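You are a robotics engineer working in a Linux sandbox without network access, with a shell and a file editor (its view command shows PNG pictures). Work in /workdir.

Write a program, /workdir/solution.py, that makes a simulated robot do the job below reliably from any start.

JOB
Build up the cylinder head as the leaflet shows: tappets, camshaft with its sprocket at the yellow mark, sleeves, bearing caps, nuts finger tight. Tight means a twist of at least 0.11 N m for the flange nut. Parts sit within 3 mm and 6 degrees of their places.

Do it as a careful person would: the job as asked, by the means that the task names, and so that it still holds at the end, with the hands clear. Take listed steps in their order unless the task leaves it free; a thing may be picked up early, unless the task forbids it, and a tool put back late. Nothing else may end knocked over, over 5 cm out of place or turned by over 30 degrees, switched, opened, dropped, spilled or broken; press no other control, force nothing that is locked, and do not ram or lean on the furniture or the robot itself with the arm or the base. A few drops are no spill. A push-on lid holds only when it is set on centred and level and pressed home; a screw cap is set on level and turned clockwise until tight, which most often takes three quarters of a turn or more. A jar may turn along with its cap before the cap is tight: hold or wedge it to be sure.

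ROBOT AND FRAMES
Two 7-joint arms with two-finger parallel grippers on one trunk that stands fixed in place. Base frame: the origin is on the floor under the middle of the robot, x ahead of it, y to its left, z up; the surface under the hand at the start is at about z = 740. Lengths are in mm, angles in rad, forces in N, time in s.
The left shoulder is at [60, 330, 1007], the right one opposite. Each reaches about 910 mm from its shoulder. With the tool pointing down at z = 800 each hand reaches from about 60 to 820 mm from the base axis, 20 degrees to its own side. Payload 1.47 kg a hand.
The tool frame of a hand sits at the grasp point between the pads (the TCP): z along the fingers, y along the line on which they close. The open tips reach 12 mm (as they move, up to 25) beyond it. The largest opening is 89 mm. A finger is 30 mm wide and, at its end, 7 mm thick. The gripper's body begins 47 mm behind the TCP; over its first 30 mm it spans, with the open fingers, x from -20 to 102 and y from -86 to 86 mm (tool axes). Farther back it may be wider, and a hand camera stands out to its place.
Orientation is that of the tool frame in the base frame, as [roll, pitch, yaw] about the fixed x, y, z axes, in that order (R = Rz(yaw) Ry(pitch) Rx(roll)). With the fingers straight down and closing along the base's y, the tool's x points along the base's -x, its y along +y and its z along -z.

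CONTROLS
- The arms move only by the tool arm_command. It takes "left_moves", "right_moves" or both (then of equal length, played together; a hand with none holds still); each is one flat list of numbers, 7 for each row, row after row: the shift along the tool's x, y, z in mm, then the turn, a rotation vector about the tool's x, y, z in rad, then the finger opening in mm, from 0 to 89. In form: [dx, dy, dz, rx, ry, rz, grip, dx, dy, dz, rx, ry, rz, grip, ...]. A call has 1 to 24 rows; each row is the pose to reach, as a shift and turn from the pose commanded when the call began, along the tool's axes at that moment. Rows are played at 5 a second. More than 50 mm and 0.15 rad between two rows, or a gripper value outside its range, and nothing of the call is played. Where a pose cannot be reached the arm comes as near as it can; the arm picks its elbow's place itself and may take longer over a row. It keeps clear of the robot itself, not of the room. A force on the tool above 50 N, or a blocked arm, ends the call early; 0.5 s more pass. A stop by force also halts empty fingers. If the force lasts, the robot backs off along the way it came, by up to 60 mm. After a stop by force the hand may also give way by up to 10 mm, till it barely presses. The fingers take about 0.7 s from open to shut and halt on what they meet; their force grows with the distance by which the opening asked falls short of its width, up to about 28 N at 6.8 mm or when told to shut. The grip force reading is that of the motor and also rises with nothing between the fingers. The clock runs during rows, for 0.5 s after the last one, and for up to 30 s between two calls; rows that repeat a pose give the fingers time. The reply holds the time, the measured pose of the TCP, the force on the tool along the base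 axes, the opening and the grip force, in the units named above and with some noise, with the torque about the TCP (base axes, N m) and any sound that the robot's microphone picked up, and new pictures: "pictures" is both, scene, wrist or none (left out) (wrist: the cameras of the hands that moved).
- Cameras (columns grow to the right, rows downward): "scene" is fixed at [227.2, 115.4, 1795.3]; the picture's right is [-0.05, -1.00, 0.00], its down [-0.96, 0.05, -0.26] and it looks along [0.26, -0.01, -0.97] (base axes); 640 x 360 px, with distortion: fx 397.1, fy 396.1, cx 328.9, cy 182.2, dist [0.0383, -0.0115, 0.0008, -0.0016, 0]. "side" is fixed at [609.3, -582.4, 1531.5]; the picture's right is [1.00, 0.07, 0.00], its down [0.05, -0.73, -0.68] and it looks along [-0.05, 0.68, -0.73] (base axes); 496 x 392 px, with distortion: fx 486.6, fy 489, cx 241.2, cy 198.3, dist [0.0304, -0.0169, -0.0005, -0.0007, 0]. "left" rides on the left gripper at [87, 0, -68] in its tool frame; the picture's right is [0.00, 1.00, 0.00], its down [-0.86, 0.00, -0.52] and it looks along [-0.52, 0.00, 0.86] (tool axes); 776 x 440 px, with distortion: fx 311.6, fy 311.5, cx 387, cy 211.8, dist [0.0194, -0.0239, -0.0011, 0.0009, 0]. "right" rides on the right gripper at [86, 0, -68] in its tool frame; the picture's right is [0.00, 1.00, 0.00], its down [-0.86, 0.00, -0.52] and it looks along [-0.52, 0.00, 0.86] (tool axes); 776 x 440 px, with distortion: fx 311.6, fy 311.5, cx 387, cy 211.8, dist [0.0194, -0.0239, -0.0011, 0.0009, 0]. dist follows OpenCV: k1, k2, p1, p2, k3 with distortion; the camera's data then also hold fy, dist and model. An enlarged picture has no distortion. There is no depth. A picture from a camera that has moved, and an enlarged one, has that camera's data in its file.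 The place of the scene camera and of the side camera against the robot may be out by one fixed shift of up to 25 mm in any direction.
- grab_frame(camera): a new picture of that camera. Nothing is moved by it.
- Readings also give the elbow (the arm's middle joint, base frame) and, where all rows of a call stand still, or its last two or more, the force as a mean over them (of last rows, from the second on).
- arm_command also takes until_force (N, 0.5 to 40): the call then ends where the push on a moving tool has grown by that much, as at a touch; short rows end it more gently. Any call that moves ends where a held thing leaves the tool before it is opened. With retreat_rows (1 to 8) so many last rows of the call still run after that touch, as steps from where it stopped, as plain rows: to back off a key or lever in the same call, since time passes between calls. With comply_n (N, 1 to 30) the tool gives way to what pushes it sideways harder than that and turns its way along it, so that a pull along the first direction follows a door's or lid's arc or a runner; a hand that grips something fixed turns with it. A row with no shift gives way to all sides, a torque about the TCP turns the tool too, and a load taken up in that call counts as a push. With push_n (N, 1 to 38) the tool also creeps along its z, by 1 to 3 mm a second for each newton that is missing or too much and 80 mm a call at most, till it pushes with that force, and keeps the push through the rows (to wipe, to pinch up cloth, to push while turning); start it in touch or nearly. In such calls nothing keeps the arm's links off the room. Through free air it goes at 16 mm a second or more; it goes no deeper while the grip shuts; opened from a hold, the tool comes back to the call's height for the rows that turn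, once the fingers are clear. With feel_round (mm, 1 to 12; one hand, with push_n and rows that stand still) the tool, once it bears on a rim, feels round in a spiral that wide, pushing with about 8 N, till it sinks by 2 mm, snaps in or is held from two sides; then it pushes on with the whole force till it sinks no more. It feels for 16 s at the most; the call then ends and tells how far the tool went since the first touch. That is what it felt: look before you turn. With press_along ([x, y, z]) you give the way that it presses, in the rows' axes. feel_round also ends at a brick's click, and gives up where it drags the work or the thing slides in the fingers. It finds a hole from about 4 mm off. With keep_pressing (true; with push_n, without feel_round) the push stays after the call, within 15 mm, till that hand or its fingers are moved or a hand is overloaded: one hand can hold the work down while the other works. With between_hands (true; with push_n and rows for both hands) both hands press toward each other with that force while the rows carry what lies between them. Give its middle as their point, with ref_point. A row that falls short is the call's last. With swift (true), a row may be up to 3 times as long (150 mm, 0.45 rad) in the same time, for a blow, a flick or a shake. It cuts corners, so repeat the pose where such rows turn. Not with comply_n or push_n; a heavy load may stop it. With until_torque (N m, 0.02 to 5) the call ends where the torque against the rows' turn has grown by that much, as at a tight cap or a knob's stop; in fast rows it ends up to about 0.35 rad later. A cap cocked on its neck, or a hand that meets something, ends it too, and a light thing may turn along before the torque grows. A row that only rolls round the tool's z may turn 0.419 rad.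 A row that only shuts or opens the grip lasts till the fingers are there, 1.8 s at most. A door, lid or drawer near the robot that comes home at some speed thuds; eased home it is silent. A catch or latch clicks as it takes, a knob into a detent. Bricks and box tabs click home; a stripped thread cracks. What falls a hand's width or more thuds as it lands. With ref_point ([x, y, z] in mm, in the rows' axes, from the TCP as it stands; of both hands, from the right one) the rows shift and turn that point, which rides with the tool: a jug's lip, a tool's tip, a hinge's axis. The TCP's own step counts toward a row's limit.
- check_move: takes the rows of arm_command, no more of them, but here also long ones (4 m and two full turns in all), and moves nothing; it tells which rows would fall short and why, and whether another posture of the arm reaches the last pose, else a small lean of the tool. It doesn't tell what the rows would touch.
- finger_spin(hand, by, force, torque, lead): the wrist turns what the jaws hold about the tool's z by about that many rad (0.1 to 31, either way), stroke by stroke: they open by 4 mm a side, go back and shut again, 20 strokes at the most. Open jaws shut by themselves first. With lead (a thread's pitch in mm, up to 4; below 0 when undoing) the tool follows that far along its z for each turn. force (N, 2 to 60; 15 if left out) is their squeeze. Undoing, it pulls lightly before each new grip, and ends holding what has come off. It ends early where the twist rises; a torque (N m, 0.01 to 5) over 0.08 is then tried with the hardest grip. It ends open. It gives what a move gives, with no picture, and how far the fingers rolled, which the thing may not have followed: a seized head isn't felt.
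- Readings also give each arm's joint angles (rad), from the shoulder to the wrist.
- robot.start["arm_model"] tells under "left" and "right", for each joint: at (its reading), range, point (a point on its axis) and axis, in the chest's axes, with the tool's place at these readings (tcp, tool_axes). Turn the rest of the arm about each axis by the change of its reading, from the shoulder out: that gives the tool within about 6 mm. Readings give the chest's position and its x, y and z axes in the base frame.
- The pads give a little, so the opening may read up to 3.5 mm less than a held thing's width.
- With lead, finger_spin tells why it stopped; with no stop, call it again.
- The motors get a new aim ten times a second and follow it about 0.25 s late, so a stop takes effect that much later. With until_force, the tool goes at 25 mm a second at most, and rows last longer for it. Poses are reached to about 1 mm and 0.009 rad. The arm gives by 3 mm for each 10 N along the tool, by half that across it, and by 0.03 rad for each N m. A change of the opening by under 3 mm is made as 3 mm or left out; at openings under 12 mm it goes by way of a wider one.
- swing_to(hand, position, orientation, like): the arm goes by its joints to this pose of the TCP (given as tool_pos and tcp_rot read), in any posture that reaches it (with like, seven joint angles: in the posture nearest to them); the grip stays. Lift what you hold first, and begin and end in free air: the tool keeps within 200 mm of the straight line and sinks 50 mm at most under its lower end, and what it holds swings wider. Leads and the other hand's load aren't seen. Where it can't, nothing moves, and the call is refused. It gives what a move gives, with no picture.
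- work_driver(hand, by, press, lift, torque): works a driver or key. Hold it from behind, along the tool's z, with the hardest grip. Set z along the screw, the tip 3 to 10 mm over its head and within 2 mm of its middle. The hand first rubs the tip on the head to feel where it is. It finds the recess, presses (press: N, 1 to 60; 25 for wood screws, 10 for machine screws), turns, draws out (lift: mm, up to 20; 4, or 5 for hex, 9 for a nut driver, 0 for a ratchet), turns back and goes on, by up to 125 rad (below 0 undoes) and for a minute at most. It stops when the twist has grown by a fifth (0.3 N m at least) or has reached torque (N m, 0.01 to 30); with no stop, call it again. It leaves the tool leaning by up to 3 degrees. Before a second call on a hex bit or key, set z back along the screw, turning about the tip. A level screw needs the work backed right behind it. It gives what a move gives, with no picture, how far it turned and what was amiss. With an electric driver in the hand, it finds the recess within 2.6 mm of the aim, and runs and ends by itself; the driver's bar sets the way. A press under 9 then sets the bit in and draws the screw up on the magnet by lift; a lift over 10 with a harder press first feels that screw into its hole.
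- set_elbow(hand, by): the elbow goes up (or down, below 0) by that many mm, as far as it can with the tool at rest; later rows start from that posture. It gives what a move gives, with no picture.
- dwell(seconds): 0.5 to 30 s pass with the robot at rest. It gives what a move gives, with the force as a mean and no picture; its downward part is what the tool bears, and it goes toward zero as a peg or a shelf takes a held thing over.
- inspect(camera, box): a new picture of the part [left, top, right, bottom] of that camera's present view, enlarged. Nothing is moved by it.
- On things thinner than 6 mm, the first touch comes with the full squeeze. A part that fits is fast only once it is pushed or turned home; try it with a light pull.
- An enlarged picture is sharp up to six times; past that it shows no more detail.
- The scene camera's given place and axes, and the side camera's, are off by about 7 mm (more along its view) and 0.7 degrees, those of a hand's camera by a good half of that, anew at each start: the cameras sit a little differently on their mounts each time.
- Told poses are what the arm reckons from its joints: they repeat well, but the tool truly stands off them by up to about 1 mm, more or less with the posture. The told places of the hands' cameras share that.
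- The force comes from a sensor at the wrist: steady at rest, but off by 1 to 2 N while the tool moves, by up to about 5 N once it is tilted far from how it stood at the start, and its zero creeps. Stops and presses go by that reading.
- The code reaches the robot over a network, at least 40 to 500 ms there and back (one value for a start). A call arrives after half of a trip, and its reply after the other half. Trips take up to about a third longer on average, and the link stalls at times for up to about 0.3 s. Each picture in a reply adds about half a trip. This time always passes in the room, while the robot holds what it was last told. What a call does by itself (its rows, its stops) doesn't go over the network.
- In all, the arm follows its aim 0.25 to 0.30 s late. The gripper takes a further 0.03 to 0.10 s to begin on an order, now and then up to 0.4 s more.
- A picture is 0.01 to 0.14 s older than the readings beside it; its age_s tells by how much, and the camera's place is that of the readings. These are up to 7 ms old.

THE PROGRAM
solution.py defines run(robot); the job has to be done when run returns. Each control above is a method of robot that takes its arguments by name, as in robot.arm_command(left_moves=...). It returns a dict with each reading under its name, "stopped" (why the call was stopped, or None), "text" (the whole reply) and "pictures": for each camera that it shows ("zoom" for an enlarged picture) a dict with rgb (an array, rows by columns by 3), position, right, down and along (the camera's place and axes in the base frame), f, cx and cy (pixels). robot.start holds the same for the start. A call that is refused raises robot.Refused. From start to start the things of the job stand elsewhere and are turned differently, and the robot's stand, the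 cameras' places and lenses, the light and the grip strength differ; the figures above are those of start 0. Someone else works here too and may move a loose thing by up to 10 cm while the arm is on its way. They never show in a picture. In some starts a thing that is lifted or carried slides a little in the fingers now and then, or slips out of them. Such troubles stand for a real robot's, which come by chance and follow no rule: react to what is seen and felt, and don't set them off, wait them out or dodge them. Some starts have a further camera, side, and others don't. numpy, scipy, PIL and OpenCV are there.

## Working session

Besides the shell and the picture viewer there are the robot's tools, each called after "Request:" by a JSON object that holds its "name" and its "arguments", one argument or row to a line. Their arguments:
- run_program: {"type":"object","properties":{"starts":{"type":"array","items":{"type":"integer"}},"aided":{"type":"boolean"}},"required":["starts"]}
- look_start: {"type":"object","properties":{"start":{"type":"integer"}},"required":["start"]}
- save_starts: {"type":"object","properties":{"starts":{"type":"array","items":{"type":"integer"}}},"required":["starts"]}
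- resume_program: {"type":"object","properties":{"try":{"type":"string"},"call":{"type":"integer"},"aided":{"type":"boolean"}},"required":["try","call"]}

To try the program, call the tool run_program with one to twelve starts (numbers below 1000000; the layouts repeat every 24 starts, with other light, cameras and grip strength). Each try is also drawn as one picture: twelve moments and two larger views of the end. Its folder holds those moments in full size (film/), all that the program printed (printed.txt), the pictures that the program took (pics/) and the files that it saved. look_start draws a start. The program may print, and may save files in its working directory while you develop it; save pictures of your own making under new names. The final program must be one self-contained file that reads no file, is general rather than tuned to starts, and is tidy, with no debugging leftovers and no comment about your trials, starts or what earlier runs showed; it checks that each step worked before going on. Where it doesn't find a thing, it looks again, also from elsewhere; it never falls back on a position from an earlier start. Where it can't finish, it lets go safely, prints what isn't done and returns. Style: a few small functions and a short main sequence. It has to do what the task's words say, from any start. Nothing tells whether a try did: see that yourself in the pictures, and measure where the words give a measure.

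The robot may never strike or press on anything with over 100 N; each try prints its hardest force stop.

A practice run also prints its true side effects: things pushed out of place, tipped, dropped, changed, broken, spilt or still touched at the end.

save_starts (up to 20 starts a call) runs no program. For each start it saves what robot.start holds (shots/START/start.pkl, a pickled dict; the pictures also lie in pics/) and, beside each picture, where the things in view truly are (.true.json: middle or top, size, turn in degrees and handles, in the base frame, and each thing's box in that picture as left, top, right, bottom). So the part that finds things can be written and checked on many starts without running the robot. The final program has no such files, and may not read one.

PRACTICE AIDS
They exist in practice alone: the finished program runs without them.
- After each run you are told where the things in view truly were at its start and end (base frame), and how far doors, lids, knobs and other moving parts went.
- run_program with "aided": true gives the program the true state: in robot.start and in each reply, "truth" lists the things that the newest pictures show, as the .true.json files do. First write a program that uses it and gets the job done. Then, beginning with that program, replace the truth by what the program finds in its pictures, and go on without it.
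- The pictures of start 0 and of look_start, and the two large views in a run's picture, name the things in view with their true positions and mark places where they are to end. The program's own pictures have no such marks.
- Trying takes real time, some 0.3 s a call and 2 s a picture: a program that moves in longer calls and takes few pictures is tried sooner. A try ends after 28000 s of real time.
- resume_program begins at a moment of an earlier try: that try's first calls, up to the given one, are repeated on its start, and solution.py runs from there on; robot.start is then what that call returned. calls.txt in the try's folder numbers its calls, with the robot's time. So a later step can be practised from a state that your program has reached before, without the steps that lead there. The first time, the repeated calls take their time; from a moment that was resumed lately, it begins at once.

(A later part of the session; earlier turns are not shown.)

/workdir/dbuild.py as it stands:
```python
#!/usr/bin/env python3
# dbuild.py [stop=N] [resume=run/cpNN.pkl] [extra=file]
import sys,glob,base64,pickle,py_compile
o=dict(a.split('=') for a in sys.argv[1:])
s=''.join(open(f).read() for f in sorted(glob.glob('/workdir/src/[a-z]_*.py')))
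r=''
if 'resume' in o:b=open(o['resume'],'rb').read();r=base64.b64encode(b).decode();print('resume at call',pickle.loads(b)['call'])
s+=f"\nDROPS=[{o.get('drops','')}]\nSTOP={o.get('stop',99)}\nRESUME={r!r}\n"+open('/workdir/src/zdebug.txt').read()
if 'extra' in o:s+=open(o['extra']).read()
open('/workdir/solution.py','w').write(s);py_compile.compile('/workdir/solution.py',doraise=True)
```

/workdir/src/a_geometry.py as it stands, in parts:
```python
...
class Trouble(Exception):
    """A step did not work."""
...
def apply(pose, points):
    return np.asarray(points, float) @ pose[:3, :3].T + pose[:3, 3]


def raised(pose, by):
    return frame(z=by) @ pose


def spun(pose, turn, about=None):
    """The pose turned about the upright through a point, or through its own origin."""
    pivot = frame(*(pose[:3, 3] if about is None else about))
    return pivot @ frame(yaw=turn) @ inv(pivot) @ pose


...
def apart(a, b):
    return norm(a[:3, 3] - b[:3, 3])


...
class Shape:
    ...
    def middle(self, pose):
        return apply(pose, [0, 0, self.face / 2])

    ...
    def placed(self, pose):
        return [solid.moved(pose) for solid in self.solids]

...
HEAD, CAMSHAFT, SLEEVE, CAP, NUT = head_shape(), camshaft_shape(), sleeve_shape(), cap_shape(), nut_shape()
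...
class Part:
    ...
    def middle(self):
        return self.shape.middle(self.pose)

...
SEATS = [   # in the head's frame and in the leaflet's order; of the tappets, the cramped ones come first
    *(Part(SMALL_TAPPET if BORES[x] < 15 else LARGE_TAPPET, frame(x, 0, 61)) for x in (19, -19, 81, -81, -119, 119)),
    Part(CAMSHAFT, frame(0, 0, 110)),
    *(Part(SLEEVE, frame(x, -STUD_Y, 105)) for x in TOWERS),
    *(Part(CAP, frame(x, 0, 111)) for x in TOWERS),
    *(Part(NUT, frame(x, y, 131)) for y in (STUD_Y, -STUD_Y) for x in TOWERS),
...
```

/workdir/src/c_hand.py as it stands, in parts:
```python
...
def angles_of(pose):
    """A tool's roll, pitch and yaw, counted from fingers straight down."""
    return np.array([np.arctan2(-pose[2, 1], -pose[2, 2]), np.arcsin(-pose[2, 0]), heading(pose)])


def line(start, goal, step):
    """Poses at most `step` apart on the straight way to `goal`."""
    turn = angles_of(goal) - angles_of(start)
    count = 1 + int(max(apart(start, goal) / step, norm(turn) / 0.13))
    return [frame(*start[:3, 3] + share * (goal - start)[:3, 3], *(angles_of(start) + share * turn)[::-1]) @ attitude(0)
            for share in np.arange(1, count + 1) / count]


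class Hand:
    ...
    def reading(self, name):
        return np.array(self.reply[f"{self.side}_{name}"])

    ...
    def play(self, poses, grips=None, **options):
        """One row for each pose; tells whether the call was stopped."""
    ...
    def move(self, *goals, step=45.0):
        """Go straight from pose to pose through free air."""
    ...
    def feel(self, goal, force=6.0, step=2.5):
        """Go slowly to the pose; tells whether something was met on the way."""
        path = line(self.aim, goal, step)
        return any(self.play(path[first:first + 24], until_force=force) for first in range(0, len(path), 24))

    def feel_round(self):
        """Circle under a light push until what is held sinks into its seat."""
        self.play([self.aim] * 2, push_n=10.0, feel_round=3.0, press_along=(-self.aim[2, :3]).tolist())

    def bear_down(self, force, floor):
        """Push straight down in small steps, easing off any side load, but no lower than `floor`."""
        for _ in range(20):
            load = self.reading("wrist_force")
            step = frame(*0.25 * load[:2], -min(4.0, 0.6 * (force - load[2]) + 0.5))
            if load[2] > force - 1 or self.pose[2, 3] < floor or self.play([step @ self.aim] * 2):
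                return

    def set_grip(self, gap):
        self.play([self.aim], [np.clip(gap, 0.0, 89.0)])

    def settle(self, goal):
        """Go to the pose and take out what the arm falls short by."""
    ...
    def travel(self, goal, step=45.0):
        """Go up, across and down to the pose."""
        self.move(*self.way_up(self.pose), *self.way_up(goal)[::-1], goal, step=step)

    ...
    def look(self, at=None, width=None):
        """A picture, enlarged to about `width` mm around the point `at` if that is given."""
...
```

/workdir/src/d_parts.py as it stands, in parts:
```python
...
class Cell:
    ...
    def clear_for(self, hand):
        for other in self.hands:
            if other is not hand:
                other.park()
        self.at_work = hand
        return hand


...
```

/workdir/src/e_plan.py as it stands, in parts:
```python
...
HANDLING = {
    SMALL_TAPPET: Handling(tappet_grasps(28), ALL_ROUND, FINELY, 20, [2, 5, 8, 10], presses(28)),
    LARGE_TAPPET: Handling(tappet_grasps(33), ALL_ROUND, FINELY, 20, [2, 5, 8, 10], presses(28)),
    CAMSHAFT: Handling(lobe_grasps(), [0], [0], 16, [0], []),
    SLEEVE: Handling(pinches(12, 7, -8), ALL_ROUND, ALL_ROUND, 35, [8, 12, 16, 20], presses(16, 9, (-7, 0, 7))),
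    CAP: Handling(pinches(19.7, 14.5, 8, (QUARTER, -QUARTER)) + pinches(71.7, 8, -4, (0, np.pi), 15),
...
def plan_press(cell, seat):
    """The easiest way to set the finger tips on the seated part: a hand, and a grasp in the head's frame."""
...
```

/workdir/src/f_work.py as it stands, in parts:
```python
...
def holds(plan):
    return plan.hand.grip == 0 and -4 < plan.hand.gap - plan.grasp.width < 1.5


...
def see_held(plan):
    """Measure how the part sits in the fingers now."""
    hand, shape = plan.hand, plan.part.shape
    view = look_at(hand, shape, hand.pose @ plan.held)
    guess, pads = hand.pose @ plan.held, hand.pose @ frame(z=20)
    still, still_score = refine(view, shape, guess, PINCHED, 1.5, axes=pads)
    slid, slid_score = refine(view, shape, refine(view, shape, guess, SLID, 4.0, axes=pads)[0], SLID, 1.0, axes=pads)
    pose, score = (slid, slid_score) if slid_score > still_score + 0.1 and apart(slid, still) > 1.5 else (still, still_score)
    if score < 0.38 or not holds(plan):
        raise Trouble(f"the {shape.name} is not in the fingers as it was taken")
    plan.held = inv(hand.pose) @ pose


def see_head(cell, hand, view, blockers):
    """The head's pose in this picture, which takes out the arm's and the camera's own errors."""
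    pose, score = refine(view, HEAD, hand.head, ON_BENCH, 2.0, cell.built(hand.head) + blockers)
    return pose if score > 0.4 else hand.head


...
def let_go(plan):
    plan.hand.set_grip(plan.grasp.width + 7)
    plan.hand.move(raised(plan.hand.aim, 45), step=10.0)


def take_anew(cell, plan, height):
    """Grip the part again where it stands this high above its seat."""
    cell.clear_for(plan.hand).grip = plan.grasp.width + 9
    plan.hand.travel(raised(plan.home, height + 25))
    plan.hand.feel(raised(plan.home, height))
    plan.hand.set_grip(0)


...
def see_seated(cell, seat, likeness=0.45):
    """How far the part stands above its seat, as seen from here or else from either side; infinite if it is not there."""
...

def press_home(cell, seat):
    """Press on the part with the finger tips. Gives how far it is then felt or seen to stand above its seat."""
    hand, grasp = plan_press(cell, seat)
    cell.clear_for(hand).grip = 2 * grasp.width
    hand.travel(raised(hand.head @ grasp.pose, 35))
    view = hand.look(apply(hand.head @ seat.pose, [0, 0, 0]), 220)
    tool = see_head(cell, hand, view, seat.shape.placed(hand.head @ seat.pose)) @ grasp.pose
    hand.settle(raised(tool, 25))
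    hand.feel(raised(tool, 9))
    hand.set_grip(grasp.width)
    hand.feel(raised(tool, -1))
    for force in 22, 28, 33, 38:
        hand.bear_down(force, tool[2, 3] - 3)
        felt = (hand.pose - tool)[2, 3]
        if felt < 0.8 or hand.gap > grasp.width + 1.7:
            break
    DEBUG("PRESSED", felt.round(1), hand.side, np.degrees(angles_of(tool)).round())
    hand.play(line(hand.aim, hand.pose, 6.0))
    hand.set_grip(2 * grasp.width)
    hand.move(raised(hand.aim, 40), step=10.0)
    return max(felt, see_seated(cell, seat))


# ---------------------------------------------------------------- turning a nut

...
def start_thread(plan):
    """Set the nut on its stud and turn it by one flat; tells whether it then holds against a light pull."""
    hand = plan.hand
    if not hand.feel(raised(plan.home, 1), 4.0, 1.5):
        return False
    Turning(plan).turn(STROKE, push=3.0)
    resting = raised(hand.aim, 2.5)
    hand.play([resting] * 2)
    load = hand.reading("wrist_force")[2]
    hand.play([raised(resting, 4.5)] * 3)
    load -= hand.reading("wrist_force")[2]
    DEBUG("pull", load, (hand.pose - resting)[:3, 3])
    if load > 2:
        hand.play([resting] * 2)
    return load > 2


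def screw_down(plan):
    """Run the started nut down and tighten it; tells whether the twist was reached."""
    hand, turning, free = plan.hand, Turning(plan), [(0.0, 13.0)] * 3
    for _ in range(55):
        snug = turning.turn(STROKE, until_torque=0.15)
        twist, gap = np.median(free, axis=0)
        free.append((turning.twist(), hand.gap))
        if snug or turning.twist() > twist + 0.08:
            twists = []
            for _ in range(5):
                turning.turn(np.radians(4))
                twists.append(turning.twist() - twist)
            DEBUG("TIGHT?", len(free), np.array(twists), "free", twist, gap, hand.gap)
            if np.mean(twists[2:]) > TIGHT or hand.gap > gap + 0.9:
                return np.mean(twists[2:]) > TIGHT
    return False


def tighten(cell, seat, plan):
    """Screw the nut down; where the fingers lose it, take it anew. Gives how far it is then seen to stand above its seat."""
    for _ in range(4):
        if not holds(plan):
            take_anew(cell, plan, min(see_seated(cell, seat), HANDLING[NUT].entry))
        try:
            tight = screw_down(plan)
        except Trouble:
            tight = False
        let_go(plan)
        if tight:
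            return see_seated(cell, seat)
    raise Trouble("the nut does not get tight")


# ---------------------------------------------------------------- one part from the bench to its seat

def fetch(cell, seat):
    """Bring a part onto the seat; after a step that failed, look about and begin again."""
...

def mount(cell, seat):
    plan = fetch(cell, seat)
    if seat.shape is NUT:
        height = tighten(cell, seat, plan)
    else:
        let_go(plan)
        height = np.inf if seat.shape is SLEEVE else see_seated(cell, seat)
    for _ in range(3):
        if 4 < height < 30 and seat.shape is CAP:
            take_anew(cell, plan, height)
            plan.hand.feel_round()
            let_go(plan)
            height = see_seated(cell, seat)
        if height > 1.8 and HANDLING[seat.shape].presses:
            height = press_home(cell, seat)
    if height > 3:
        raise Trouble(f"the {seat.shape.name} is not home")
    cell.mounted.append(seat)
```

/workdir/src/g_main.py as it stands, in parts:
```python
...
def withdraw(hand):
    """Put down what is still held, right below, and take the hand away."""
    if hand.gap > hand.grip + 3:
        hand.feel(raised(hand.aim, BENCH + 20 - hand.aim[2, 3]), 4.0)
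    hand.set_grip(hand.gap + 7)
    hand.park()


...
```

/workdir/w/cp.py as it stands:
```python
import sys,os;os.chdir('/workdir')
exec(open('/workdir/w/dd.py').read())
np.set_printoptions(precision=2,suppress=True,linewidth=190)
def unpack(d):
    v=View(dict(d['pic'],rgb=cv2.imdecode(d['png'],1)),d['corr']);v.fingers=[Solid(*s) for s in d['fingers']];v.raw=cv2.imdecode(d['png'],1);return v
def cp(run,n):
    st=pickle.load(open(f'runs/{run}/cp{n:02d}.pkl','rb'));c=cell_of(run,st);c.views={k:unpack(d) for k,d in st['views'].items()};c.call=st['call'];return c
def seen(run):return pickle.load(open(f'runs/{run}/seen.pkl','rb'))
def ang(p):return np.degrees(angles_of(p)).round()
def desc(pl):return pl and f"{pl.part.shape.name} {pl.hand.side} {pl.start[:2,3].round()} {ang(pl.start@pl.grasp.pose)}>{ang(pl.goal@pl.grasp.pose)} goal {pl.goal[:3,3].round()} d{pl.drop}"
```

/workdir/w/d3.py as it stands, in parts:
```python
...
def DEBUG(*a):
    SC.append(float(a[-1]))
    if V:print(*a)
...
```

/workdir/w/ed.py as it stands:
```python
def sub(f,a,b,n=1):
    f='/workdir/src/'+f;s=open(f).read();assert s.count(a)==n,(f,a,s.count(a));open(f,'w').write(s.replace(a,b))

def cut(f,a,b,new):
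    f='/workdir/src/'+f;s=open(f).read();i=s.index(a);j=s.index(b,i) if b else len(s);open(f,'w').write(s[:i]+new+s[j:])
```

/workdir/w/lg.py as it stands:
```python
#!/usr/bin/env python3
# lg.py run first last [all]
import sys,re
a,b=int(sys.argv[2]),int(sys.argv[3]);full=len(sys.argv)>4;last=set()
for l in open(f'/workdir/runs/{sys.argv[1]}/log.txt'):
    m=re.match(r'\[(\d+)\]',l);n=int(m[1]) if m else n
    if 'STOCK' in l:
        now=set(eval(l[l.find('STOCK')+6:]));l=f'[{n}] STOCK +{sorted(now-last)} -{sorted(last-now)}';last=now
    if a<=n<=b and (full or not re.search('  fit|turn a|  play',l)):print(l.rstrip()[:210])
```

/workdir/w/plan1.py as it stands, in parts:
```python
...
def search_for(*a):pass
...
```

```bash
cd /workdir && cat w/ed.py && python3 - <<'E'
exec(open('/workdir/w/ed.py').read())
f='f_work'
import inspect
print(inspect.signature(sub))
E
sed -n 1,118p src/a_geometry.py
```

```text
def sub(f,a,b,n=1):
    f='/workdir/src/'+f;s=open(f).read();assert s.count(a)==n,(f,a,s.count(a));open(f,'w').write(s.replace(a,b))

def cut(f,a,b,new):
    f='/workdir/src/'+f;s=open(f).read();i=s.index(a);j=s.index(b,i) if b else len(s);open(f,'w').write(s[:i]+new+s[j:])
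(f, a, b, n=1)
"""Build up the cylinder head: tappets, camshaft, sleeves, bearing caps, nuts.

Poses are 4x4 matrices in the base frame, lengths mm, angles rad. The head's own
frame has x towards the yellow mark, y towards the leaflet and z up from the bench.
"""
import itertools
from contextlib import suppress
from copy import copy
from dataclasses import dataclass, field, replace
from functools import lru_cache

import cv2
import numpy as np
from numpy.linalg import inv, norm
from scipy.ndimage import find_objects, label, map_coordinates, maximum_filter
from scipy.optimize import least_squares
from scipy.spatial.transform import Rotation

BENCH = 740.0
QUARTER = np.pi / 2
ALL_ROUND = np.radians(np.arange(0, 360, 10))


class Trouble(Exception):
    """A step did not work."""


# ---------------------------------------------------------------- geometry

def frame(x=0.0, y=0.0, z=0.0, yaw=0.0, pitch=0.0, roll=0.0):
    (sr, sp, sy), (cr, cp, cy) = np.sin([roll, pitch, yaw]), np.cos([roll, pitch, yaw])
    return np.array([[cy * cp, cy * sp * sr - sy * cr, cy * sp * cr + sy * sr, x],
                     [sy * cp, sy * sp * sr + cy * cr, sy * sp * cr - cy * sr, y],
                     [-sp, cp * sr, cp * cr, z], [0, 0, 0, 1]])


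def from_twist(twist):
    """The pose for a shift and a rotation vector."""
    pose = frame(*twist[:3])
    pose[:3, :3] = Rotation.from_rotvec(twist[3:]).as_matrix()
    return pose


def to_twist(pose):
    return np.r_[pose[:3, 3], Rotation.from_matrix(pose[:3, :3]).as_rotvec()]


def apply(pose, points):
    return np.asarray(points, float) @ pose[:3, :3].T + pose[:3, 3]


def raised(pose, by):
    return frame(z=by) @ pose


def spun(pose, turn, about=None):
    """The pose turned about the upright through a point, or through its own origin."""
    pivot = frame(*(pose[:3, 3] if about is None else about))
    return pivot @ frame(yaw=turn) @ inv(pivot) @ pose


def heading(pose):
    return np.arctan2(pose[1, 0], pose[0, 0])


def apart(a, b):
    return norm(a[:3, 3] - b[:3, 3])


def unit(vectors):
    return vectors / (norm(vectors, axis=-1, keepdims=True) + 1e-9)


def outline(corners, spacing):
    """Points along a closed polygon, each followed by the direction of its side."""
    rows = []
    for a, b in zip(corners, np.roll(corners, -1, axis=0)):
        count = int(np.ceil(norm(b - a) / spacing - 1e-6))
        rows += [np.r_[a + (b - a) * (k + 0.5) / count, unit(b - a)] for k in range(count)]
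    return np.array(rows)


def ring(radius, z, x=0.0, y=0.0, sides=32, spacing=9.0):
    angles = np.arange(sides) * 2 * np.pi / sides
    return outline(np.c_[x + radius * np.cos(angles), y + radius * np.sin(angles), np.full(sides, z)], spacing)


@dataclass
class Solid:
    """A box about the origin of `pose` whose four edges along z are rounded."""
    pose: np.ndarray
    half: tuple
    radius: float = 0.0

    def moved(self, pose):
        return Solid(pose @ self.pose, self.half, self.radius)

    def rim(self, z, spacing):
        corners = []
        for k, signs in enumerate([(1, 1), (-1, 1), (-1, -1), (1, -1)]):
            centre = (np.array(self.half[:2]) - self.radius) * signs
            for angle in np.linspace(k, k + 1, 9) * QUARTER:
                corners.append([*(centre + self.radius * np.array([np.cos(angle), np.sin(angle)])), z])
        rows = outline(np.array(corners), spacing)
        return np.c_[apply(self.pose, rows[:, :3]), rows[:, 3:] @ self.pose[:3, :3].T]

    def flanks(self, eye, spacing):
        """The two lines that bound a cylinder as seen from `eye`."""
        x, y, _ = apply(inv(self.pose), eye)
        spread = np.arccos(min(1.0, self.radius / (np.hypot(x, y) + 1e-9)))
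        heights = np.arange(spacing / 2 - self.half[2], self.half[2], spacing)
        points = [[self.radius * np.cos(a), self.radius * np.sin(a), z]
                  for a in np.arctan2(y, x) + np.array([-spread, spread]) for z in heights]
        return np.c_[apply(self.pose, points), np.tile(self.pose[:3, 2], (len(points), 1))]

    def skin(self, spacing):
        axes = [np.linspace(-h, h, 1 + int(np.ceil(2 * h / spacing))) for h in self.half]
        points = np.array(list(itertools.product(*axes)))
```

```bash
cd /workdir && python3 - <<'E'
exec(open('/workdir/w/ed.py').read())
f='f_work.py'
sub(f,'''    pose, score = (slid, slid_score) if slid_score > still_score + 0.1 and apart(slid, still) > 1.5 else (still, still_score)
    if score < 0.38 or not holds(plan):''','''    doubt = max(0.1, 0.05 * abs(apart(slid, view.pose) - apart(still, view.pose)))   # a picture tells little about depth
    pose, score = (slid, slid_score) if slid_score > still_score + doubt and apart(slid, still) > 1.5 else (still, still_score)
    if score < (0.25 if shape is NUT else 0.38) or not holds(plan):''')
cut(f,'def press_home','# ---------------------------------------------------------------- turning','''def drop_anew(hand, tool, stud):
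    """Lift a sleeve that has caught on the lip of its bore, turn it a little and let it fall again."""
    wide, lifted = hand.grip, raised(tool, 10)
    hand.feel(tool)
    hand.set_grip(0)
    hand.move(lifted, max((spun(lifted, turn, stud) for turn in (-0.3, 0.3)), key=hand.comfort), step=3.0)
    hand.set_grip(wide)


def press_home(cell, seat):
    """Press on the part with the finger tips. Gives how far it is then felt or seen to stand above its seat."""
    hand, grasp = plan_press(cell, seat)
    cell.clear_for(hand).grip = 2 * grasp.width
    hand.travel(raised(hand.head @ grasp.pose, 35))
    view = hand.look(apply(hand.head @ seat.pose, [0, 0, 0]), 220)
    head = see_head(cell, hand, view, seat.shape.placed(hand.head @ seat.pose))
    tool = head @ grasp.pose
    hand.settle(raised(tool, 25))
    hand.feel(raised(tool, 9))
    hand.set_grip(grasp.width)
    hand.feel(raised(tool, -1))
    for force in 22, 28, 33, 38:
        hand.bear_down(force, tool[2, 3] - 3)
        felt = (hand.pose - tool)[2, 3]
        if felt < 0.8 or hand.gap > grasp.width + 1.7:
            break
    DEBUG("PRESSED", felt.round(1), hand.side, np.degrees(angles_of(tool)).round())
    hand.play(line(hand.aim, hand.pose, 6.0))
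    hand.set_grip(2 * grasp.width)
    if seat.shape is SLEEVE and felt > 3:
        drop_anew(hand, tool, (head @ seat.pose)[:3, 3])
    hand.move(raised(hand.aim, 40), step=10.0)
    return max(felt, see_seated(cell, seat))


''')
cut(f,'    resting = raised(hand.aim, 2.5)','def screw_down','''    resting = raised(hand.aim, 3.3)
    hand.play([resting] + [raised(resting, 4)] * 3)
    caught = (hand.pose - resting)[2, 3] < 1.5 and holds(plan)
    DEBUG("pull", hand.reading("wrist_force")[2], (hand.pose - resting)[:3, 3])
    if caught:
        hand.play([resting] * 2)
    return caught


''')
cut(f,'def tighten','# ---------------------------------------------------------------- one part','''def tighten(cell, seat, plan):
    """Screw the nut down; where the fingers lose it, take it anew. Gives how far it then stands above its seat."""
    for _ in range(5):
        try:
            tight = holds(plan) and screw_down(plan)
        except Trouble:
            tight = False
        felt = (plan.hand.pose - plan.home)[2, 3] if tight else np.inf
        let_go(plan)
        seen = see_seated(cell, seat)
        if tight or seen == np.inf:
            return min(felt, seen)
        take_anew(cell, plan, min(seen, HANDLING[NUT].entry))
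    raise Trouble("the nut does not get tight")


''')
cut(f,'def mount',None,'''def bring_home(cell, seat, plan):
    """Let the part go and help it down if need be. Gives how far it then stands above its seat."""
    let_go(plan)
    height = np.inf if seat.shape is SLEEVE else see_seated(cell, seat)
    for _ in range(4):
        if 4 < height < 30 and seat.shape is CAP:
            take_anew(cell, plan, height)
            plan.hand.feel_round()
            let_go(plan)
            height = see_seated(cell, seat)
        if height > 1.8 and HANDLING[seat.shape].presses:
            height = press_home(cell, seat)
    return height


def mount(cell, seat):
    """Fit a part on the seat; where it is then not found there, look for it and begin again."""
    for _ in range(4):
        plan = fetch(cell, seat)
        height = (tighten if seat.shape is NUT else bring_home)(cell, seat, plan)
        if height < np.inf:
            break
        search_for(cell, seat.shape, [seat.shape.middle(plan.goal)])
    if height > 3:
        raise Trouble(f"the {seat.shape.name} is not home")
    cell.mounted.append(seat)
''')
E
cat > w/x_press.py <<'E'

def experiment(cell):
    seat=SEATS[7];hand=cell.hands[0];cell.at_work=hand;hand.grip=18.
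    for _ in range(3):
        h=press_home(cell,seat);print(h)
        if h<1.8:break
E
./dbuild.py resume=runs/037_start30/cp07.pkl extra=w/x_press.py
```

```text
resume at call 214
```

Request:
{"name": "resume_program", "arguments": {
  "try": "037_start30",
  "call": 300
}}

```text
start 30: the program ran to its end; ended at 708 s after 47 calls; force stops 0; side effects: none; picture: runs/040_start30/film.png
truly, at the start (base frame, mm): small tappet middle [443.0, 110.0, 754.0], turned -67.0 degrees; large tappet middle [425.0, -74.0, 754.0], turned 167.0 degrees; large tappet middle [459.0, -134.0, 754.0], turned -88.0 degrees; small tappet middle [433.0, 56.0, 754.0], turned -95.0 degrees; small tappet middle [461.0, -10.0, 754.0], turned 135.0 degrees; large tappet middle [505.0, -186.0, 754.0], turned 29.0 degrees; camshaft middle [539.0, 8.0, 774.0], turned -87.0 degrees; dowel sleeve middle [453.0, 183.0, 748.0], turned 44.0 degrees; bearing cap middle [598.0, 236.0, 750.0], turned -142.0 degrees; dowel sleeve middle [498.0, 249.0, 748.0], turned 56.0 degrees; bearing cap middle [675.0, 234.0, 750.0], turned -163.0 degrees; flange nut middle [523.0, -239.0, 746.0], turned -83.0 degrees; flange nut middle [616.0, -239.0, 746.0], turned -176.0 degrees; flange nut middle [554.0, -322.0, 746.0], turned 149.0 degrees; flange nut middle [692.0, -238.0, 746.0], turned -176.0 degrees; camshaft rest middle [537.0, 24.0, 757.0], turned -87.0 degrees
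truly, at the end (base frame, mm): small tappet middle [686.0, -50.0, 815.0], turned -77.0 degrees; large tappet middle [690.0, -150.0, 815.0], turned -153.0 degrees; large tappet middle [684.0, 50.0, 815.0], turned -98.0 degrees; small tappet middle [683.0, 88.0, 815.0], turned 138.0 degrees; small tappet middle [688.0, -112.0, 815.0], turned -172.0 degrees; large tappet middle [685.0, -12.0, 815.0], turned 10.0 degrees; camshaft middle [686.0, -47.0, 850.0], turned -88.0 degrees; dowel sleeve middle [659.0, 18.0, 853.0], turned -1.0 degrees; bearing cap middle [598.0, 236.0, 750.0], turned -142.0 degrees; dowel sleeve middle [498.0, 249.0, 748.0], turned 56.0 degrees; bearing cap middle [675.0, 234.0, 750.0], turned -163.0 degrees; flange nut middle [523.0, -239.0, 746.0], turned -83.0 degrees; flange nut middle [616.0, -239.0, 746.0], turned -176.0 degrees; flange nut middle [554.0, -322.0, 746.0], turned 149.0 degrees; flange nut middle [430.0, -9.0, 746.0], turned 34.0 degrees; camshaft rest middle [537.0, 24.0, 757.0], turned -88.0 degrees
4.893403077526841
0.41101757665489913
```

```bash
cd /workdir; cut -c1-150 runs/040_start30/log.txt | grep -v "fit see_s" | sed -n 14,40p; cat > w/x_nut.py <<'E'

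def experiment(cell):
    cell.loose=[p for p in cell.loose if norm(p.middle[:2]-[532,-267])>10]
    hand=cell.at_work=min(cell.hands,key=lambda h:-apart(h.pose,h.rest));hand.grip=15.;CALLS[0]=561
    search_for(cell,NUT,[NUT.middle(cell.head@SEATS[13].pose)])
    for seat in SEATS[13:]:mount(cell,seat)
    for h in cell.hands:withdraw(h)
E
./dbuild.py resume=runs/037_start32/cp13.pkl extra=w/x_nut.py
```

```text
[231]   play bear_down l 2 err [ 6.47 -3.9  32.42] z 890.4 F [-4.9  3.2 37.7] T [ 0.09 -0.05  0.01] gap 8.1  
[231] PRESSED 4.9 left [  0.  -0. -28.]
[232]   play press_home l 6 err [-0.4  0.1  0.2] z 890.6 F [-0.3 -0.2  0.9] T [ 0.05 -0.02 -0.02] gap 7.6  
[234]   play <genexpr> l 2 err [-0.81 -0.24 -0.01] z 885.5 F [-0.2 -0.2 -0.2] T [ 0.04 -0.01 -0.02] gap 17.7  
[239]   fit see_head head d [-0.05  0.03 -0.34  0.04 -0.01  0.04] score 0.87
[239] SEATED 4.35
[241]   fit see_head head d [ 0.4   0.05 -0.4   0.03 -0.01  0.02] score 0.83
[243]   play <genexpr> l 7 err [-0.13  0.18 -0.29] z 894.3 F [ 0.  -0.2 -0.1] T [ 0.03  0.02 -0.01] gap 17.9  
[245]   play <genexpr> l 5 err [ 0.37 -0.22  5.21] z 889.8 F [-0.4 -0.4  0.9] T [ 0.02  0.02 -0.01] gap 9.7 stopped in row 5 (left hand): the force on
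[246]   play bear_down l 2 err [0.4 0.  3.7] z 889.5 F [-1.6  0.7  4.9] T [ 0.04  0.04 -0.01] gap 9.7  
[247]   play bear_down l 2 err [ 0.7  -0.07  6.1 ] z 887.9 F [-1.4  0.2  7.6] T [ 0.08 -0.05  0.  ] gap 9.9  
[248]   play bear_down l 2 err [ 1.55 -0.42  8.9 ] z 886.7 F [-3.6  1.7 11.7] T [ 0.11  0.03 -0.03] gap 7.6  
[249]   play bear_down l 2 err [ 2.25 -0.75 12.9 ] z 886.7 F [-2.6  1.3 15.3] T [ 0.06 -0.04 -0.02] gap 7.6  
[250]   play bear_down l 2 err [ 2.8  -1.07 16.8 ] z 886.6 F [-3.5  2.6 20.1] T [ 0.08 -0.03 -0.02] gap 7.6  
[251]   play bear_down l 2 err [ 3.67 -1.62 18.34] z 886.5 F [-3.2  1.6 21. ] T [ 0.08 -0.03 -0.01] gap 7.6  
[252]   play bear_down l 2 err [ 4.37 -2.02 19.44] z 886.5 F [-0.4  0.3 21.1] T [ 0.03 -0.08 -0.02] gap 7.6  
[253]   play bear_down l 2 err [ 4.37 -2.   23.34] z 886.4 F [-2.9  1.8 26.4] T [ 0.03 -0.05 -0.02] gap 7.6  
[254]   play bear_down l 2 err [ 5.1  -2.45 24.8 ] z 886.4 F [-2.9  1.  28.2] T [ 0.03 -0.06 -0.01] gap 7.6  
[255]   play bear_down l 2 err [ 5.82 -2.6  27.88] z 886.1 F [-4.   2.3 31.6] T [ 0.04 -0.07 -0.03] gap 7.6  
[256]   play bear_down l 2 err [ 6.72 -3.07 29.22] z 886.1 F [-1.5  1.  31.9] T [ 0.02 -0.12 -0.03] gap 7.6  
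[257]   play bear_down l 2 err [ 7.1  -3.32 30.28] z 886.0 F [-2.9  1.7 34.5] T [ 0.03 -0.11 -0.04] gap 7.6  
[257] PRESSED 0.4 left [  0.  -0. -28.]
[258]   play press_home l 6 err [-0.1 -0.1  0.2] z 886.2 F [-0.9 -0.2  2.1] T [ 0.04  0.02 -0.03] gap 7.6  
[261]   fit see_head head d [-0.    0.32 -0.47  0.03  0.    0.02] score 0.88
[261] SEATED 0.23
resume at call 528
```

Request:
{"name": "resume_program", "arguments": {
  "try": "037_start32",
  "call": 561
}}

```text
start 32: the program ran to its end; ended at 1519 s after 125 calls; force stops 1, the hardest at 73 N; side effects: none; picture: runs/041_start32/film.png
truly, at the start (base frame, mm): small tappet middle [474.0, 70.0, 754.0], turned -139.0 degrees; large tappet middle [457.0, -163.0, 754.0], turned 167.0 degrees; large tappet middle [399.0, -191.0, 754.0], turned -6.0 degrees; small tappet middle [427.0, -13.0, 754.0], turned 68.0 degrees; small tappet middle [475.0, -95.0, 754.0], turned -97.0 degrees; large tappet middle [464.0, -267.0, 754.0], turned -53.0 degrees; camshaft middle [548.0, -72.0, 774.0], turned -87.0 degrees; dowel sleeve middle [541.0, 193.0, 748.0], turned 114.0 degrees; bearing cap middle [697.0, 171.0, 750.0], turned 76.0 degrees; dowel sleeve middle [556.0, 137.0, 748.0], turned 115.0 degrees; bearing cap middle [698.0, 113.0, 750.0], turned -63.0 degrees; flange nut middle [576.0, -278.0, 746.0], turned 19.0 degrees; flange nut middle [702.0, -337.0, 746.0], turned 46.0 degrees; flange nut middle [531.0, -266.0, 746.0], turned -73.0 degrees; flange nut middle [644.0, -487.0, 746.0], turned -9.0 degrees; camshaft rest middle [546.0, -57.0, 757.0], turned -87.0 degrees
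truly, at the end (base frame, mm): small tappet middle [675.0, -181.0, 815.0], turned -87.0 degrees; large tappet middle [676.0, -81.0, 815.0], turned -123.0 degrees; large tappet middle [674.0, -219.0, 815.0], turned 43.0 degrees; small tappet middle [677.0, 19.0, 815.0], turned 108.0 degrees; small tappet middle [675.0, -119.0, 815.0], turned -37.0 degrees; large tappet middle [676.0, -19.0, 815.0], turned -48.0 degrees; camshaft middle [675.0, -116.0, 850.0], turned -91.0 degrees; dowel sleeve middle [649.0, -150.0, 853.0], turned 96.0 degrees; bearing cap middle [676.0, -150.0, 861.0], turned -91.0 degrees; dowel sleeve middle [650.0, -49.0, 853.0], turned 73.0 degrees; bearing cap middle [677.0, -50.0, 860.0], turned -91.0 degrees; flange nut middle [702.0, -50.0, 877.0], turned -41.0 degrees; flange nut middle [701.0, -150.0, 877.0], turned 78.0 degrees; flange nut middle [598.0, -105.0, 748.0], turned -115.0 degrees; flange nut middle [650.0, -50.0, 877.0], turned 20.0 degrees; camshaft rest middle [547.0, -57.0, 757.0], turned -87.0 degrees
TROUBLE 583 pick the right arm was stopped in row 2 (right hand): the force on the tool passed its limit at 73 N (the readings are from after the stop); the commanded pose is now the measured one
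TROUBLE 686 choose no nut was found where it can be taken
STOPPED no nut was found where it can be taken
real 2293 s
```

```bash
cd /workdir; python3 w/lg.py 041_start32 0 610 all | cut -c1-220| grep -v "fit see_s"; python3 w/lg.py 041_start32 670 700 | cut -c1-200; ls runs/041_start32 runs/041_start32/film; sed -n 575,590p runs/041_start32/calls.txt
```

```text
[567]     ident nut [635. -49. 847.] [-1.  0. -0.] 0.62
[567]     ident nut [636. -48. 862.] [-1.   0.   0.1] 0.53
[567]     ident nut [628. -51. 855.] [ 1.  -0.  -0.1] 0.63
[567]     ident nut [631. -34. 874.] [ 1.  -0.  -0.1] 0.51
[567] EXAMINE nut [650. -51. 876.] -> (array([628.1, -51.3, 854.8]), array([ 0.99, -0.02, -0.12])) 0.63 [] t 1710
[575]     ident nut [ 615. -117.  780.] [ 0.9 -0.   0.5] 0.45
[575]     ident nut [612. -85. 776.] [ 1. -0.  0.] 1.00
[575]     ident nut [ 613. -112.  749.] [ 1. -0.  0.] 0.95
[575]     ident nut [ 613. -124.  759.] [ 1. -0.  0.] 1.00
[575]     ident nut [ 613. -104.  774.] [ 1. -0.  0.] 0.94
[575]     ident nut [ 614. -118.  758.] [-1.  -0.1 -0.3] 0.52
[575]     ident nut [ 615. -119.  753.] [-1.  -0.1 -0.3] 0.63
[575]     ident nut [ 600. -105.  748.] [ 0.8 -0.5 -0.2] 0.86
[575]     ident nut [615. -86. 754.] [ 1.   0.  -0.1] 0.64
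[575]     ident nut [ 600. -106.  748.] [ 0.8 -0.5 -0.2] 0.86
[575] EXAMINE nut [ 595. -103.  750.] -> (array([ 599.6, -105.2,  748. ]), array([ 0.83, -0.51, -0.2 ])) 0.86 [] t 1750
[575] CHECKPOINT 13 call 575 t 1750
[577] PICK nut right at [ 641.94 -487.86] [ -0.  -8. -98.] -> [-50. -26.] [-0. -8. 59.] drop 0 comfort 61 79 t 1806
[581] STOCK +[('nut', 641, -487), ('nut~-0', 599, -105)] -[]
[582]   fit see_loose nut d [-0.04 -0.09  0.    0.    0.   -0.96] score 0.77
[582]   fit see_loose nut d [-0.14  0.67  0.    0.    0.   -1.37] score 0.29
[583]   play move r 2 err [ 2.12 -1.89 29.78] z 825.3 F [-7.2 -0.7  4.8] T [ 0.17 -0.34 -0.01] gap 18.4 stopped in row 2 (right hand): the force on the tool passed its limit at 73
[583] TROUBLE in pick the right arm was stopped in row 2 (right hand): the force on the tool passed its limit at 73 N (the readings are from after the stop); the commanded pose is now the measured one
[583] SETDOWN [ 643.79 -488.82  740.  ] hand [ 645.7 -492.1  825.3] 18.4 []
[585] AFTER []
[589]     ident nut [ 645. -491.  737.] [ 0.2 -0.5 -0.9] 0.46
[589]     ident nut [ 646. -489.  736.] [ 0.4 -0.  -0.9] 0.45
[589]     ident nut [ 644. -491.  749.] [-0.1 -0.4  0.9] 0.45
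[589]     ident nut [ 644. -488.  746.] [ 0. -0.  1.] 0.81
[589]     ident nut [ 644. -489.  746.] [-0.  0.  1.] 0.83
[589]     ident nut [ 645. -487.  737.] [ 0.2  0.4 -0.9] 0.49
[589]     ident nut [ 644. -489.  736.] [-0.1 -0.  -1. ] 0.60
[589] EXAMINE nut [ 644. -489.  746.] -> (array([ 644.2, -488.5,  745.8]), array([-0.01,  0.  ,  1.  ])) 0.83 [] t 1839
[591] PICK nut right at [ 644.27 -488.55] [-0. -8. 21.] -> [-50. -26.] [-0. -8. 59.] drop 0 comfort 42 79 t 1892
[593] STOCK +[('nut', 644, -488)] -[('nut', 641, -487)]
[594]   fit see_loose nut d [ 0.13  0.02  0.   -0.    0.   -0.12] score 0.43
[594]   fit see_loose nut d [ 0.13  0.02  0.   -0.    0.   -0.12] score 0.43
[596]   play <genexpr> r 11 err [0.24 0.87 0.03] z 770.6 F [ 0.2 -0.2  0.3] T [ 0.04  0.05 -0.02] gap 24.3
[601]   fit see_held nut d [ 0.13 -0.37  0.01  0.   -0.3  -0.  ] score 0.54
[601]   fit see_held nut d [-1.04 -0.38  1.17  0.   -1.3  -0.  ] score 0.61
[601]   fit see_held nut d [ 0.05 -0.   -0.06  0.    0.1  -0.02] score 0.65
[602]   fit see_head head d [-0.23 -0.15 -0.47  0.01 -0.01 -0.12] score 0.64
[604]   play <genexpr> r 7 err [-0.55 -1.07  6.38] z 908.8 F [ 0.2 -0.1  0.7] T [-0.01 -0.02 -0.04] gap 12.8 stopped in row 6 (right hand): the force on the tool changed by as much as
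[605] turn a 59.8 [650.61 -50.83 877.16] [651.3  -50.24 877.26] tw -0.03 [-6.1 -5.   5.1] 12.8 27.7 False
[606]   play start_thread r 4 err [-0.69 -0.41 -4.19] z 908.7 F [-1.6 -2.6 -3.9] T [ 0.02 -0.02 -0.01] gap 12.8
[606] pull -3.9 [-0.69 -0.41 -0.19]
[607]   play start_thread r 2 err [-0.69 -0.41 -0.19] z 908.7 F [-3.4 -3.4 -0.3] T [-0.04  0.07 -0.02] gap 12.8
[607] INSERTED joints [ 0.48  0.58 -0.02  1.45 -0.09  0.98  0.52]
[609] turn a 60.0 [652.6  -50.76 877.14] [651.3  -50.24 877.15] tw -0.02 [ 1.3 -2.3  0.1] 13.1 27.8 False
[683] TIGHT? 38 [0.12 0.21 0.23 0.28 0.26] free -0.01806021698209304 13.0 14.1
[686] SEATED 1.29
[686] CHECKPOINT 14 call 686 t 2275
[686] TROUBLE in choose no nut was found where it can be taken
[686] Traceback (most recent call last):
  File "solution.py", line 1703, in run
    if 'experiment' in globals():return experiment(cell)
                                        ~~~~~~~~~~^^^^^^
  File "solution.py", line 1718, in experiment
    for seat in SEATS[13:]:mount(cell,seat)
                           ~~~~~^^^^^^^^^^^
  File "solution.py", line 1639, in g
    try:r=f(*a,**k)
          ~^^^^^^^^
  File "solution.py", line 1541, in mount
    plan = fetch(cell, seat)
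  File "solution.py", line 1505, in fetch
    plan = choose(cell, seat)
  File "solution.py", line 1639, in g
    try:r=f(*a,**k)
          ~^^^^^^^^
  File "solution.py", line 1191, in choose
    raise Trouble(f"no {seat.shape.name} was found where it can be taken")
<run_path>.Trouble: no nut was found where it can be taken

runs/041_start32:
calls.txt
cp13.pkl
cp14.pkl
film
film.png
log.txt
pics
printed.txt
seen.pkl
solution.py
v0582_see_loose.jpg
v0582_see_loose.pkl
v0594_see_loose.jpg
v0594_see_loose.pkl
v0601_see_held.jpg
v0601_see_held.pkl
v0602_see_head.jpg
v0602_see_head.pkl
v0686_see_head.jpg
v0686_see_head.pkl

runs/041_start32/film:
00_0s.png
01_40s.png
02_87s.png
03_150s.png
04_251s.png
05_353s.png
06_549s.png
07_757s.png
08_934s.png
09_1093s.png
10_1357s.png
11_1519s.png
575 1186.2 s inspect
576 1219.3 s arm_command
577 1220.2 s swing_to
578 1225.0 s arm_command
579 1225.1 s grab_frame
580 1225.2 s inspect
581 1225.7 s inspect
582 1227.5 s inspect
583 1228.7 s arm_command
584 1229.5 s arm_command
585 1231.1 s arm_command
586 1235.6 s arm_command
587 1235.7 s inspect
588 1237.7 s arm_command
589 1237.8 s inspect
590 1270.8 s arm_command
```

```bash
cd /workdir && ls runs/041_start32/pics | head -30; python3 - <<'E'
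exec(open('/workdir/w/cp.py').read())
S=seen('041_start32')
for i,s in enumerate(S):print(i,s['who'],s['state']['call'],s['at'],s['tool'][:3,3].round())
i=[i for i,s in enumerate(S) if s['who']=='see_loose']
a=cv2.imdecode(S[i[0]]['png'],1)[:,:,::-1];b=cv2.imdecode(S[i[1]]['png'],1)[:,:,::-1]
c=cv2.imread('runs/041_start32/film/11_1519s.png');print(c.shape)
c=cv2.resize(c,(1552,int(c.shape[0]*1552/c.shape[1])))
cv2.imwrite('w/m.png',np.vstack([np.hstack([a,b]),c]))
E
```

```text
618_zoom.json
618_zoom.png
622_zoom.json
622_zoom.png
624_zoom.json
624_zoom.png
626_left.json
626_left.png
630_zoom.json
630_zoom.png
632_zoom.json
632_zoom.png
637_right.json
637_right.png
638_zoom.json
638_zoom.png
639_zoom.json
639_zoom.png
640_zoom.json
640_zoom.png
645_zoom.json
645_zoom.png
647_zoom.json
647_zoom.png
651_right.json
651_right.png
652_zoom.json
652_zoom.png
660_zoom.json
660_zoom.png
0 examine 565 [649.7  -50.67 876.07] [591.   6. 971.]
1 examine 567 [649.7  -50.67 876.07] [ 586. -105.  969.]
2 look_down 569 None [408.  42. 977.]
3 examine 573 [ 595.2  -102.59  750.  ] [533. -46. 971.]
4 examine 575 [ 595.2  -102.59  750.  ] [ 533. -157.  970.]
5 see_loose 579 None [ 644. -491.  828.]
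6 identify 580 [ 602.19 -577.86  750.  ] [ 645. -491.  828.]
7 identify 581 [ 564.69 -529.11  750.  ] [ 644. -491.  828.]
8 examine 587 [ 643.79 -488.82  745.75] [ 583. -434.  971.]
9 examine 589 [ 643.79 -488.82  745.75] [ 581. -543.  970.]
10 see_loose 593 None [ 646. -490.  811.]
(400, 640, 3)
```

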